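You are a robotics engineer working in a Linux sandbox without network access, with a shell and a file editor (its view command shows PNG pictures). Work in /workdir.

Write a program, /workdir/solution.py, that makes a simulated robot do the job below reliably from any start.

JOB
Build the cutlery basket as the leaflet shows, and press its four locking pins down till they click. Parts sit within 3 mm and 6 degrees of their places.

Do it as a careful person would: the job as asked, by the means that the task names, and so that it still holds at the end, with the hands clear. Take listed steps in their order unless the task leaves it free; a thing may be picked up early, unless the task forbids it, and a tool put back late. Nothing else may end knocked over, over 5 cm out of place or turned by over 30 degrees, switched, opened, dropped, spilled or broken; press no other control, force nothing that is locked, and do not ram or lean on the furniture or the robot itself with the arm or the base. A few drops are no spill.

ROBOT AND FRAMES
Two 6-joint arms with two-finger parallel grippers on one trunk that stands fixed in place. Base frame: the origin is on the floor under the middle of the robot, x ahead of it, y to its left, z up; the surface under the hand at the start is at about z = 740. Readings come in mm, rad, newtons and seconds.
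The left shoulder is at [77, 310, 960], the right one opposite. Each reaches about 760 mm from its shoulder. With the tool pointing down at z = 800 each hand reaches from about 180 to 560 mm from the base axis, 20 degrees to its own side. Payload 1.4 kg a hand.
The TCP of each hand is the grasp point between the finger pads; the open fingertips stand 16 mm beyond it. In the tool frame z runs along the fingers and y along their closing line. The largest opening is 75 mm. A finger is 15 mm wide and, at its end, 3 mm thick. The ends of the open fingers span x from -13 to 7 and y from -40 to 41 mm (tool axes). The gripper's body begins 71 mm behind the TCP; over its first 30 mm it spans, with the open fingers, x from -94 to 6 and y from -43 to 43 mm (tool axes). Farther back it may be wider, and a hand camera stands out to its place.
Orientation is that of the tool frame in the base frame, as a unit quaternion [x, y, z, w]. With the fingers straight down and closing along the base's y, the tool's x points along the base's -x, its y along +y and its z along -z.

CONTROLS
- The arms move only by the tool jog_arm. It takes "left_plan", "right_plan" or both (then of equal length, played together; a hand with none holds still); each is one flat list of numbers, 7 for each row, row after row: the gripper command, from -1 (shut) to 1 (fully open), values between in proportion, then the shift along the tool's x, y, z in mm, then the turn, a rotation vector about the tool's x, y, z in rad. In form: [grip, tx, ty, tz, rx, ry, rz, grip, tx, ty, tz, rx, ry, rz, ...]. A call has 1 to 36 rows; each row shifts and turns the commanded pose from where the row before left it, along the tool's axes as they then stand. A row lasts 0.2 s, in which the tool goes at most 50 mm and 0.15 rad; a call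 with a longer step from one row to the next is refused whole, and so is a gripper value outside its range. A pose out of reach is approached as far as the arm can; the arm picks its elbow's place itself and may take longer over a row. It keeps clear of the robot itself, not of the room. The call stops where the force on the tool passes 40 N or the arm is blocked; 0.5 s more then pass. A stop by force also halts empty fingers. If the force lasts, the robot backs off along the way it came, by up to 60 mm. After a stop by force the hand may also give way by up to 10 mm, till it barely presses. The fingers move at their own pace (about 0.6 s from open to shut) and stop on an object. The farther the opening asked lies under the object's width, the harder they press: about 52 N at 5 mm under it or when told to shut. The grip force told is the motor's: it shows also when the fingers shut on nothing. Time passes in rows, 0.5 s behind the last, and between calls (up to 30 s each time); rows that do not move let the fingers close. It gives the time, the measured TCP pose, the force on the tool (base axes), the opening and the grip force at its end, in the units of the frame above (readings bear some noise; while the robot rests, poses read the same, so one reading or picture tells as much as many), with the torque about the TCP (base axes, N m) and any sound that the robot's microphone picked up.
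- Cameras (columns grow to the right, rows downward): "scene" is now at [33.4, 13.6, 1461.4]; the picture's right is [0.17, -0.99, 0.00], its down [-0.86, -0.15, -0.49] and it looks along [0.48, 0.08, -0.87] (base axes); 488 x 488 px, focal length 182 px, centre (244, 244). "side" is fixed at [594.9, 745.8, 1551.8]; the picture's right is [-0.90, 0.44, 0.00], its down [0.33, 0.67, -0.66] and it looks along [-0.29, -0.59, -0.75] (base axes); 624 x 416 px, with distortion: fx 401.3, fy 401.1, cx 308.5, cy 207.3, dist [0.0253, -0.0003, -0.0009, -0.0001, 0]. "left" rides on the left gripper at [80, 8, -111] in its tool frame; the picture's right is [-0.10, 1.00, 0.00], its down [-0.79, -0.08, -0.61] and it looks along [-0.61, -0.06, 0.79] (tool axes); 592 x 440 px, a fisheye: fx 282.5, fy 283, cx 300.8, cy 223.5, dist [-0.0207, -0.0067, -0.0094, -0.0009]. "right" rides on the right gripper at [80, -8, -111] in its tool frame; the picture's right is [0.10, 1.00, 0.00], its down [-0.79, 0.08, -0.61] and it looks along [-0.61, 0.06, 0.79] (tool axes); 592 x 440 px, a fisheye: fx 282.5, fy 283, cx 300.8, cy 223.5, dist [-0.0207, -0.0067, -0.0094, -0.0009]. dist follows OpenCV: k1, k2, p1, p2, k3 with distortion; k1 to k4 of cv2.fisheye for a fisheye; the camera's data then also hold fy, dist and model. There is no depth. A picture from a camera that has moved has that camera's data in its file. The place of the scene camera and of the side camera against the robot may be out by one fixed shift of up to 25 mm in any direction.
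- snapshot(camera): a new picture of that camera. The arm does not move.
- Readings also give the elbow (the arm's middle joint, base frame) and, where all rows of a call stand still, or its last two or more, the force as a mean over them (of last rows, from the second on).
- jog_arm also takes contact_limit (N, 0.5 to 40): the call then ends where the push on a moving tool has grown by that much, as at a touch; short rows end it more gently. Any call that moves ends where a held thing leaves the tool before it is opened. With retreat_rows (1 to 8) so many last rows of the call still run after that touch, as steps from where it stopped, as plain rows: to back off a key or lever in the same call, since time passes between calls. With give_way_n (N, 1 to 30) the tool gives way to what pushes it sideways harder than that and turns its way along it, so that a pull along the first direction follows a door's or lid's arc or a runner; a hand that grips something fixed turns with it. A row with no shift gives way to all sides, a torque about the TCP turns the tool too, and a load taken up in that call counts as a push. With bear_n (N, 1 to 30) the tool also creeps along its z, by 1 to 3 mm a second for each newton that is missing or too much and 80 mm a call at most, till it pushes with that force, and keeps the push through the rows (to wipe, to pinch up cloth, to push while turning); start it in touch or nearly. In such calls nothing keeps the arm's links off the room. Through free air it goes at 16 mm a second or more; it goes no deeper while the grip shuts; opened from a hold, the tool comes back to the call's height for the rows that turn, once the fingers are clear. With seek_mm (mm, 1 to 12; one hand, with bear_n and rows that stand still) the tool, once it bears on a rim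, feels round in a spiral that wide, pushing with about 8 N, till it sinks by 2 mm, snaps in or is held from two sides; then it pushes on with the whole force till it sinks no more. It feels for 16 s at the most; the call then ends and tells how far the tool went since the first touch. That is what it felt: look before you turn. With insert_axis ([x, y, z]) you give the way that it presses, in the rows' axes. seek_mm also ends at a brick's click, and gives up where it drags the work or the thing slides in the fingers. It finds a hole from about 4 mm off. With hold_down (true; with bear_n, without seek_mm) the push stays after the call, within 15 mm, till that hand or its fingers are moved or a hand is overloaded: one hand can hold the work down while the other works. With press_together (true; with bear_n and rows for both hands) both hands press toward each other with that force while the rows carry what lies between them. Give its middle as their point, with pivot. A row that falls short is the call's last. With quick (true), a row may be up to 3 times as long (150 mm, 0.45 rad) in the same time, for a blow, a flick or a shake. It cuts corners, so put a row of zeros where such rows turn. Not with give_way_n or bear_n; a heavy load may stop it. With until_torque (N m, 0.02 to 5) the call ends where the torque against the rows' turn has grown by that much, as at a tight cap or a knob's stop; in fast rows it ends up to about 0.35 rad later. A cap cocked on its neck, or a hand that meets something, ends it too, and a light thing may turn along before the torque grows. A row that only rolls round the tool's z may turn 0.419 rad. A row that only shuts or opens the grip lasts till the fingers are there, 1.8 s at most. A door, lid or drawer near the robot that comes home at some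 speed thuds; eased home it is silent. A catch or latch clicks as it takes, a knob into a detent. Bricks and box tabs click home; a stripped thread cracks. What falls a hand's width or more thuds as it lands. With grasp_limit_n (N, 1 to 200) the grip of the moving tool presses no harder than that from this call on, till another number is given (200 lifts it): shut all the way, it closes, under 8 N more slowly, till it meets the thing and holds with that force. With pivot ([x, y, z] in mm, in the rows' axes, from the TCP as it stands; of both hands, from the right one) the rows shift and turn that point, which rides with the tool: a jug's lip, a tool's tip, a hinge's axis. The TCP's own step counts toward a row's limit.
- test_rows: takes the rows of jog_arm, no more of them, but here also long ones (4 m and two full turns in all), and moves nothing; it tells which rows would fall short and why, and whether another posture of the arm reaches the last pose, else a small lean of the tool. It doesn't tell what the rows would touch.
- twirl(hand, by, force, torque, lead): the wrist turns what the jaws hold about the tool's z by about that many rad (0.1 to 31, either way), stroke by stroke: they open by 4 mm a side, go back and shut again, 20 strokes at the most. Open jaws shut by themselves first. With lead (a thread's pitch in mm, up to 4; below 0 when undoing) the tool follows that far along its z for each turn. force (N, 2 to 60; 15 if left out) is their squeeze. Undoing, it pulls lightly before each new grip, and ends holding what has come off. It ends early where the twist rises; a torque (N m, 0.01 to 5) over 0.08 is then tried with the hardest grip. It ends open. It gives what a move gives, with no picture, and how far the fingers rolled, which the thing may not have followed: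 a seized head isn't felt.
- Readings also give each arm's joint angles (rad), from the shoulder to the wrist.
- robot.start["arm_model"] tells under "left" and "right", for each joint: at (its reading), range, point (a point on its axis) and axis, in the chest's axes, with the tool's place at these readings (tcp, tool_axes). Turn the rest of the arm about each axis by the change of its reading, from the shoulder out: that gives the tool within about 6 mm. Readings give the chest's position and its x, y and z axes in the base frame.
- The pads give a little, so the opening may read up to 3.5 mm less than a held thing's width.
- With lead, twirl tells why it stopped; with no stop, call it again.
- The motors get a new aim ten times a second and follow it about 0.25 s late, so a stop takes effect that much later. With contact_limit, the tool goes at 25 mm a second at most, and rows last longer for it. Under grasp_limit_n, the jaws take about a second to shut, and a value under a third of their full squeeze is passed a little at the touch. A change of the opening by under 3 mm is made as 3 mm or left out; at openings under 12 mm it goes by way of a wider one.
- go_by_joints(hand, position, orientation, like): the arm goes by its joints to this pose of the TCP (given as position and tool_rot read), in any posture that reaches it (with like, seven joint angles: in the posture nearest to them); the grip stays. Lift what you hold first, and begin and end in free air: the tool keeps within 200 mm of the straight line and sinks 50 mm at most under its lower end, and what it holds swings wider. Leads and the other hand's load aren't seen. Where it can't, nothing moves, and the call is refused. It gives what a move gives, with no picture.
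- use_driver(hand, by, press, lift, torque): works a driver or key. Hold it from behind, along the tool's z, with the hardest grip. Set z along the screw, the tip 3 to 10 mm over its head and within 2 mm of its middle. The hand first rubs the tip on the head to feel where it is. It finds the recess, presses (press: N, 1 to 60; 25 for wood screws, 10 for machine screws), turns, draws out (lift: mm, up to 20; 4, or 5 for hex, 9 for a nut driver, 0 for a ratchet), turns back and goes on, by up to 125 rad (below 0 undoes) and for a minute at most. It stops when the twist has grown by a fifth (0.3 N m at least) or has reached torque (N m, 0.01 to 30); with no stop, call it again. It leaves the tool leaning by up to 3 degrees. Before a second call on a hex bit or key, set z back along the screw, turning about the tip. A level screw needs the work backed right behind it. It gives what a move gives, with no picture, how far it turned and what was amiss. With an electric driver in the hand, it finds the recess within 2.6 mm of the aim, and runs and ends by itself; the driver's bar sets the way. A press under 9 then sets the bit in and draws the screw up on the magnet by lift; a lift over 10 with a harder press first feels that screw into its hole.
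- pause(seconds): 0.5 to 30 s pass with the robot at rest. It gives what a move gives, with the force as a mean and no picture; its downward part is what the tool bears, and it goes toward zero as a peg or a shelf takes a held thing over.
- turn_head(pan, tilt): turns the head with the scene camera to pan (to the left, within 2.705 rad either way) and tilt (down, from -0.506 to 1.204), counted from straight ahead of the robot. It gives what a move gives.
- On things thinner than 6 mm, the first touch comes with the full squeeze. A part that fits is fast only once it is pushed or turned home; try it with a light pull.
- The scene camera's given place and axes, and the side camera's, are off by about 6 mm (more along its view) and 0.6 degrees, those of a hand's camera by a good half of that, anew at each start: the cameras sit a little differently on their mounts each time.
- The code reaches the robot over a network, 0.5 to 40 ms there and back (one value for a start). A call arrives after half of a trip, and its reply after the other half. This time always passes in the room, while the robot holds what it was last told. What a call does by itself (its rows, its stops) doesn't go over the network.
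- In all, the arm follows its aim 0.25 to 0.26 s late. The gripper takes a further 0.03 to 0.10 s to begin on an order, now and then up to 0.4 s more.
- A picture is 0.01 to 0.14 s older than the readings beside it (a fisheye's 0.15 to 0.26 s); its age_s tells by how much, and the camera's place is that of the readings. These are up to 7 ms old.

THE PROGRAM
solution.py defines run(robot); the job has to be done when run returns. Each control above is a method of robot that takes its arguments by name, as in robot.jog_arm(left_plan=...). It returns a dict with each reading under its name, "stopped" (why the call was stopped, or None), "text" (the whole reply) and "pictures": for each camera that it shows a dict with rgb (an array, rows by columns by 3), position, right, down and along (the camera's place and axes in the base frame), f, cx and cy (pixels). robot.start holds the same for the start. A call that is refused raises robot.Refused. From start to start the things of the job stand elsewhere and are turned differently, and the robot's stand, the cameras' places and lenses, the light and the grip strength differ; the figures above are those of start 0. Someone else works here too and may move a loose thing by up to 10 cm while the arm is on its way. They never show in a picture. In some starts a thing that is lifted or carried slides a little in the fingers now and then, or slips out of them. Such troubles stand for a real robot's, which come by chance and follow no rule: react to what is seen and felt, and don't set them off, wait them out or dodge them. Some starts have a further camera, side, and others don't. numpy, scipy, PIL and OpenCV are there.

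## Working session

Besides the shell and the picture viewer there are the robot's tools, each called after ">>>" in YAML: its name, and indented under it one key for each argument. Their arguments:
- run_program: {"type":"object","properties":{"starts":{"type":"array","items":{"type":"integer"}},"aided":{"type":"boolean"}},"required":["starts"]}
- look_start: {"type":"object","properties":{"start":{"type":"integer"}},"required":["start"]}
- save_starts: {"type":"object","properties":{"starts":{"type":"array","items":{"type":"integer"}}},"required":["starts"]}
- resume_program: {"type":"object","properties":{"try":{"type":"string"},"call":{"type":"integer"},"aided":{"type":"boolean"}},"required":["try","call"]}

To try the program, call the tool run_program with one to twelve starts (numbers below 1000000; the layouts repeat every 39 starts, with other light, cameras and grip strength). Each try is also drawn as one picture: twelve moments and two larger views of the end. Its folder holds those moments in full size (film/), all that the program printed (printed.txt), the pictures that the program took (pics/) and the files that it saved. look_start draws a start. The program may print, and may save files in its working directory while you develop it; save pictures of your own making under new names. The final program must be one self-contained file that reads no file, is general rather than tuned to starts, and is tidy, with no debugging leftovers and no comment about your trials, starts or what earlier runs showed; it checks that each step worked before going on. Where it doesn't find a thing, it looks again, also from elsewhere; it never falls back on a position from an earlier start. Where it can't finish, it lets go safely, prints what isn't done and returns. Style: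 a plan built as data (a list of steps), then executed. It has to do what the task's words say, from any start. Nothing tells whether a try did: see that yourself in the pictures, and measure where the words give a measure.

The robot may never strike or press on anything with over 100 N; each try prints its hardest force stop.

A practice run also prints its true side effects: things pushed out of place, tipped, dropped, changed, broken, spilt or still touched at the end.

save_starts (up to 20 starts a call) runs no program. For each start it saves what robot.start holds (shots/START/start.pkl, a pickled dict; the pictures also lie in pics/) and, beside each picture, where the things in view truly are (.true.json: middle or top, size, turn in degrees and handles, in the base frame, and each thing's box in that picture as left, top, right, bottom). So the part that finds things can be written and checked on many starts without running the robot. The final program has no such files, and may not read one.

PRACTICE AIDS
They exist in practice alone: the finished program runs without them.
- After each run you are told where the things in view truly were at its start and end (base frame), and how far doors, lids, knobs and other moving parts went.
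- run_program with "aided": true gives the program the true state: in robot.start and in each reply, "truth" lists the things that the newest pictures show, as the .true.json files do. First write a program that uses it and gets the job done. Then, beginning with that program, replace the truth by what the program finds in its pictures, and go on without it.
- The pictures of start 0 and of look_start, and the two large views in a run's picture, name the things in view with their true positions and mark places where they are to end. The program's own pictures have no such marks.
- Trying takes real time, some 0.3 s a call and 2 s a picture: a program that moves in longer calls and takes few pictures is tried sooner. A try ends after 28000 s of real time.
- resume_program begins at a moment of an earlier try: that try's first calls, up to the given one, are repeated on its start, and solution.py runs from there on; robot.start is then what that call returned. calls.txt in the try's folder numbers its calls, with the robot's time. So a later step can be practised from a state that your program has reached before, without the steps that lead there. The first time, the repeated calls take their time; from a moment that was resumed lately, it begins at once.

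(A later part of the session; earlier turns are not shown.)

```bash
cd /workdir/runs; L=027_start104/log.txt; n=$(grep -n "FIT pin" $L | head -1 | cut -d: -f1); tail -n +$n $L | head -40 | cut -c1-200; echo ...; n=$(grep -n "PRESS" $L | head -1 | cut -d: -f1); tail -n +$n $L | head -75 | cut -c1-200; for s in 102 103 105 106 107 108 109 110 111 112 115; do echo -n "$s:"; grep -c "heard: snap" 027_start$s/log.txt; done | tr '\n' ' '
```

```text
[837|472] FIT pin seat [ 559.9 -123.5  798. ] basket
[840|474]   v186 r ba:104/0.75(2.2) pi*:69/0.74(1.5) rel [ -0.4  -2.  113.8] sd [0.8 0.4 0.7] in [55.7  1.3 73. ] t-e [-1.8 -0.7 -1.1] tilt 1
[847|476]   v187 l ba:118/0.80(2.5) pi*:59/0.77 rel [ -1.   -1.8 114.8] sd [0.3 0.4 0.3] in [55.7  1.1 72.9] t-e [-1.2 -0.3 -2.1] tilt 1
[850|477]   run 0 [1.6 0.4 5.3] 
[850|478]   v188 r ba:116/0.75 pi*:69/0.65 rel [ 0.6 -1.9 88.2] sd [0.3 0.2 0.3] in [56.1  1.2 72.7] t-e [-0.5  0.2 -1.4] tilt 1
[850|479]   v189 l ba:118/0.80 pi*:60/0.73 rel [ 0.5 -1.7 88. ] sd [0.2 0.2 0.2] in [55.9  1.2 73. ] t-e [-0.9  0.1 -1.3] tilt 1
[852|480]   run 0 [1.8 0.3 4.2] 
[852|481]   v190 r ba:112/0.76 pi*:69/0.62 rel [ 0.9 -1.8 85.5] sd [0.2 0.2 0.2] in [56.   1.2 72.9] t-e [-1.2 -0.2 -0.8] tilt 0
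[852|482]   v191 l ba:120/0.80 pi*:60/0.62 rel [ 0.9 -1.6 85.5] sd [0.2 0.2 0.2] in [55.9  1.2 73.1] t-e [-0.4 -0.3 -0.7] tilt 0
[856|483]   run 0 [0.2 1.  0.4] 
[856|484]   v192 r ba:108/0.76 pi*:69/0.61 rel [ 1.1  0.  89.1] sd [0.2 0.2 0.2] in [56.   1.2 73. ] t-e [-0.5 -0.2 -0.3] tilt 0
[856|485]   v193 l ba:119/0.81 pi*:60/0.74 rel [ 1.   0.2 89. ] sd [0.2 0.2 0.2] in [55.9  1.2 73.2] t-e [-0.7 -0.2 -0.3] tilt 1
[859|486]   run 0 [-0.8 -0.8 -1.4] 
[859|487]   v194 r ba:106/0.77 pi*:69/0.62 rel [-0.5  1.2 88.7] sd [0.2 0.2 0.2] in [55.9  1.2 73.2] t-e [-1.2 -0.4 -1. ] tilt 1
[859|488]   v195 l ba:119/0.81 pi*:60/0.75 rel [-0.4  1.1 88.7] sd [0.2 0.2 0.2] in [55.9  1.2 73.2] t-e [-1.2 -0.4 -1. ] tilt 1
[862|489]   run 0 [-0.2 -0.4  0.7] 
[862|490]   v196 r ba:111/0.75 pi*:70/0.62 rel [-0.   0.1 86.5] sd [0.2 0.1 0.2] in [55.9  1.1 73.1] t-e [-1.6 -0.2 -0.7] tilt 0
[862|491]   v197 l ba:120/0.82 pi*:60/0.71 rel [-0.   0.1 86.4] sd [0.2 0.1 0.2] in [55.9  1.1 73.2] t-e [-1.6 -0.2 -0.7] tilt 0
[865|492]   run 9 [ 0.3  0.  -0.7] 
[867|493]   push 3 [ 554.3 -126.2  848.5] F [ 0.  -0.6  0.8]
[867|494]   v198 r ba:119/0.77(1.8) pi*:53/0.61 rel [ 2.1 -4.  61.1] sd [0.9 0.3 0.3] in [56.   1.1 73.1] t-e [-2.1 -0.4 -0.3] tilt 1
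[867|495]   v199 l ba:120/0.84 ra:194/0.19! pi*:41/0.76 po:44/0.28! rel [ 2.4 -4.7 61.3] sd [0.4 0.2 0.2] in [56.1  1.1 72.8] t-e [-1.5 -0.3 -0.5] tilt 1
[868|496]   push 0 [ 556.2 -125.2  850. ] F [-0.6 -0.3 -0.6]
[871|498]   push 3 [ 556.4 -126.8  843.8] F [2.3 0.5 0. ]
[871|499]   v200 r ba:126/0.72(1.7) pi*:49/0.66 rel [ 1.6 -3.1 55.4] sd [1.  0.3 0.3] in [56.   1.  72.8] t-e [-1.5  0.3 -0.6] tilt 1
[871|500]   v201 l ba:122/0.81 ra:192/0.19! pi*:37/0.75 po:42/0.33! rel [ 1.6 -3.  55.4] sd [0.4 0.2 0.3] in [55.6  1.  73.2] t-e [-1.5  0.2 -0.6] tilt 1
[873|501]   push 0 [ 557.3 -124.7  844. ] F [ 1.9  0.7 -0.2]
[876|503]   push 6 [ 554.9 -126.2  810.7] F [2.5 1.3 0.4]
[879|505]   push 6 [ 553.2 -126.9  793.2] F [-2.3  0.  11.5]
[880|506]   push 0 [ 554.7 -126.2  794.7] F [-1.5 -0.4  5.9]
[882|507]   grip 40 39.6
[883|509]   TRUEMOVE cutlery basket [467.   1. 775.] [464.   0. 775.]
[883|509]   v202 l ba:102/0.76(2.8) pi:40/0.75 rel [0.1 0.1 6.3] sd [0.4 0.4 0.5]  t-e [ 0.6  0.7 -0.5] tilt 0
[883|510]   v203 r ba:121/0.75 pi:38/0.84 rel [0.1 0.1 6.4] sd [0.4 0.4 0.2]  t-e [ 0.5  0.5 -0.6] tilt 0
[883|510] TAKE pin right cost 4.7 at [ 511.3 -316.3  749. ] tool z [0.86, 0.01, -0.5] phi -60 grip [-6.7  0.  90.4] 40 q [-0.1  0.4  2.4 -0.6  1.5 -0. ]
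[895|513]   v204 r ba:37/0.44 pi:31/0.62 t-e [-0.5 -0.8 -1.2] tilt 2
[897|514]   run 0 [ 0.4  0.4 -0.1] 
[897|515]   v205 r ba:43/0.32! raT:199/0.77(2.0) pi:24/0.61 t-e [-0.5 -0.7 -1.1] tilt 2
[901|516]   run 22 [1.2 0.4 0.5] 
[902|517]   grip 0 22.6
...
[1074|627] PRESS pin [559.  126.  828.4] 39.6
[1074|627]   stance left [0.51, -0.29, -0.81]
[1084|630]   v247 l ba:153/0.73(1.8) pi:58/0.81 rel [-0.   0.9 37.3] sd [0.4 0.3 0.5]  t-e [-1.2  1.1  0.6] tilt 0
[1085|631]   grip 0 0.0
[1087|632]   run 0 [ 1.8 -0.4  1.8] 
[1090|633]   run 0 [ 0.1 -0.1 -1. ] 
[1093|634]   run 5 [-2.7  1.4 -6.5] 
[1094|635]   push 9 [563.9 123.  927.8] F [-1.4  1.9 11.2]
[1098|637]   TEXT stops so far: 2
[1098|637]   TEXT stopped in row 4 (left hand): the arm was blocked (hand on something outside); the commanded pose is now the measured one
[1098|637] PRINT Setback: the left arm was stopped in row 4 (left hand): the arm was blocked (hand on something outside); the commanded pose is now the measured one
[1099|638]   grip 40 39.6
[1101|640]   grip 32 32.0
[1103|642] PRESS pin [559.2 125.7 826. ] 37.3
[1103|642]   stance left [0.51, -0.29, -0.81]
[1105|644]   v248 l ba:154/0.71(1.9) pi:60/0.76 rel [ 0.   0.9 37.3] sd [0.4 0.4 0.5]  t-e [-1.3  1.4  0.6] tilt 0
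[1106|645]   grip 0 0.0
[1109|646]   run 0 [ 1.6  1.  -0.1] 
[1112|647]   run 5 [-3.3  1.2 -6.1] 
[1114|648]   push 9 [565.  121.7 927.9] F [-0.7  0.8 12.2]
[1117|650]   TEXT stops so far: 3
[1117|650]   TEXT stopped in row 4 (left hand): the arm was blocked (hand on something outside); the commanded pose is now the measured one
[1117|650] PRINT Setback: the left arm was stopped in row 4 (left hand): the arm was blocked (hand on something outside); the commanded pose is now the measured one
[1118|651]   grip 40 39.6
[1120|653]   grip 32 32.0
[1122|655] PRESS pin [559.4 125.5 826. ] 37.3
[1122|655]   stance left [0.51, -0.29, -0.81]
[1124|657]   v249 l ba:149/0.71(3.0) pi:56/0.76 rel [-0.1  1.  36.8] sd [0.5 0.4 0.6]  t-e [-1.   1.2  2.1] tilt 1
[1126|658]   grip 0 0.0
[1128|659]   run 0 [ 2.9 -0.3  3. ] 
[1130|660]   run 0 [-0.5  1.4 -1.5] 
[1133|661]   run 0 [-0.6  0.6 -1.8] 
[1136|662]   run 5 [-5.5  1.9 -7.5] 
[1138|663]   push 9 [565.1 122.  928.5] F [ 0.1  0.5 11.3]
[1141|665]   push 0 [577.8 116.4 930.1] F [ 1.9 -0.4  5.3]
[1144|667]   grip 40 40.0
[1144|668]   v250 l ba:126/0.69(2.1) pi:60/0.78(1.5) le:122/0.85(2.1) rel [-0.   0.9 37.6] sd [0.5 0.4 0.6]  t-e [-0.9  1.3  1.3] tilt 1
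[1144|668] PRINT Setback: a pin hasn't clicked
[1146|669]   grip 40 39.6
[1147|671]   grip 40 40.0
[1148|672] PRESS pin [560.  125.1 826.3] 37.6
[1148|672]   stance left [0.51, -0.29, -0.81]
[1150|674]   v251 l ba:156/0.70(1.8) pi:58/0.76 rel [-0.   1.  37.3] sd [0.6 0.5 0.6]  t-e [-1.   1.3  1.6] tilt 1
[1151|675]   grip 0 0.0
[1153|676]   run 0 [1.9 0.5 0.3] 
[1156|677]   run 5 [-1.7  1.4 -6. ] 
[1158|678]   push 9 [564.  121.3 927.4] F [-1.2  0.1 10.4]
[1162|680]   push 0 [577.9 119.1 929. ] F [ 0.8 -0.3  4.5]
[1165|682]   grip 40 40.0
[1165|683]   v252 l ba:130/0.67(1.2) pi:60/0.79 le:121/0.86(2.0) rel [ 0.1  1.  37.8] sd [0.6 0.5 0.5]  t-e [-1.2  1.4  1.1] tilt 0
[1165|683] PRINT Setback: a pin hasn't clicked
[1166|684]   grip 40 39.6
[1168|686]   grip 40 40.0
[1168|687] PRESS pin [560.7 125.  826.3] 37.8
[1168|687]   stance left [0.51, -0.29, -0.81]
[1170|689]   v253 l ba:150/0.70(2.5) pi:56/0.76(1.2) rel [ 0.   1.1 37. ] sd [0.7 0.5 0.6]  t-e [-1.5  1.4  1.9] tilt 0
[1172|690]   grip 0 0.0
[1174|691]   run 0 [1.2 0.1 1. ] 
[1177|692]   run 5 [-5.4  2.3 -7.2] 
[1178|693]   push 9 [566.1 121.6 928.1] F [-0.7  0.8 11.6]
[1182|695]   push 0 [579.5 119.1 929.7] F [ 1.  -0.9  5. ]
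[1185|697]   grip 40 40.0
[1185|698]   v254 l ba:129/0.67(1.9) pi:60/0.73(1.2) le:121/0.86(1.9) rel [ 0.1  1.1 37.8] sd [0.7 0.5 0.6]  t-e [-1.5  1.4  1.2] tilt 0
[1185|698] PRINT Setback: a pin hasn't clicked
[1186|699]   grip 40 39.6
[1188|701]   grip 40 40.0
[1189|702] PRESS pin [561.3 125.  826.1] 37.8
[1189|702]   stance left [0.51, -0.29, -0.81]
[1191|704]   v255 l ba:149/0.71(1.5) pi:58/0.75 rel [ 0.2  1.1 37.3] sd [0.7 0.5 0.6]  t-e [-1.6  1.6  1.7] tilt 0
[1192|705]   grip 0 0.0
[1194|706]   run 0 [1.8 0.3 0.3] 
[1197|707]   run 5 [-3.8  1.6 -6.2] 
[1199|708]   push 9 [566.6 121.  927.2] F [-0.5  0.7 12.6]
[1202|710]   TEXT stops so far: 4
[1202|710]   TEXT stopped in row 4 (left hand): the arm was blocked (hand on something outside); the commanded pose is now the measured one
102:4 103:4 105:4 106:4 107:4 108:4 109:4 110:4 111:4 112:4 115:4 
```

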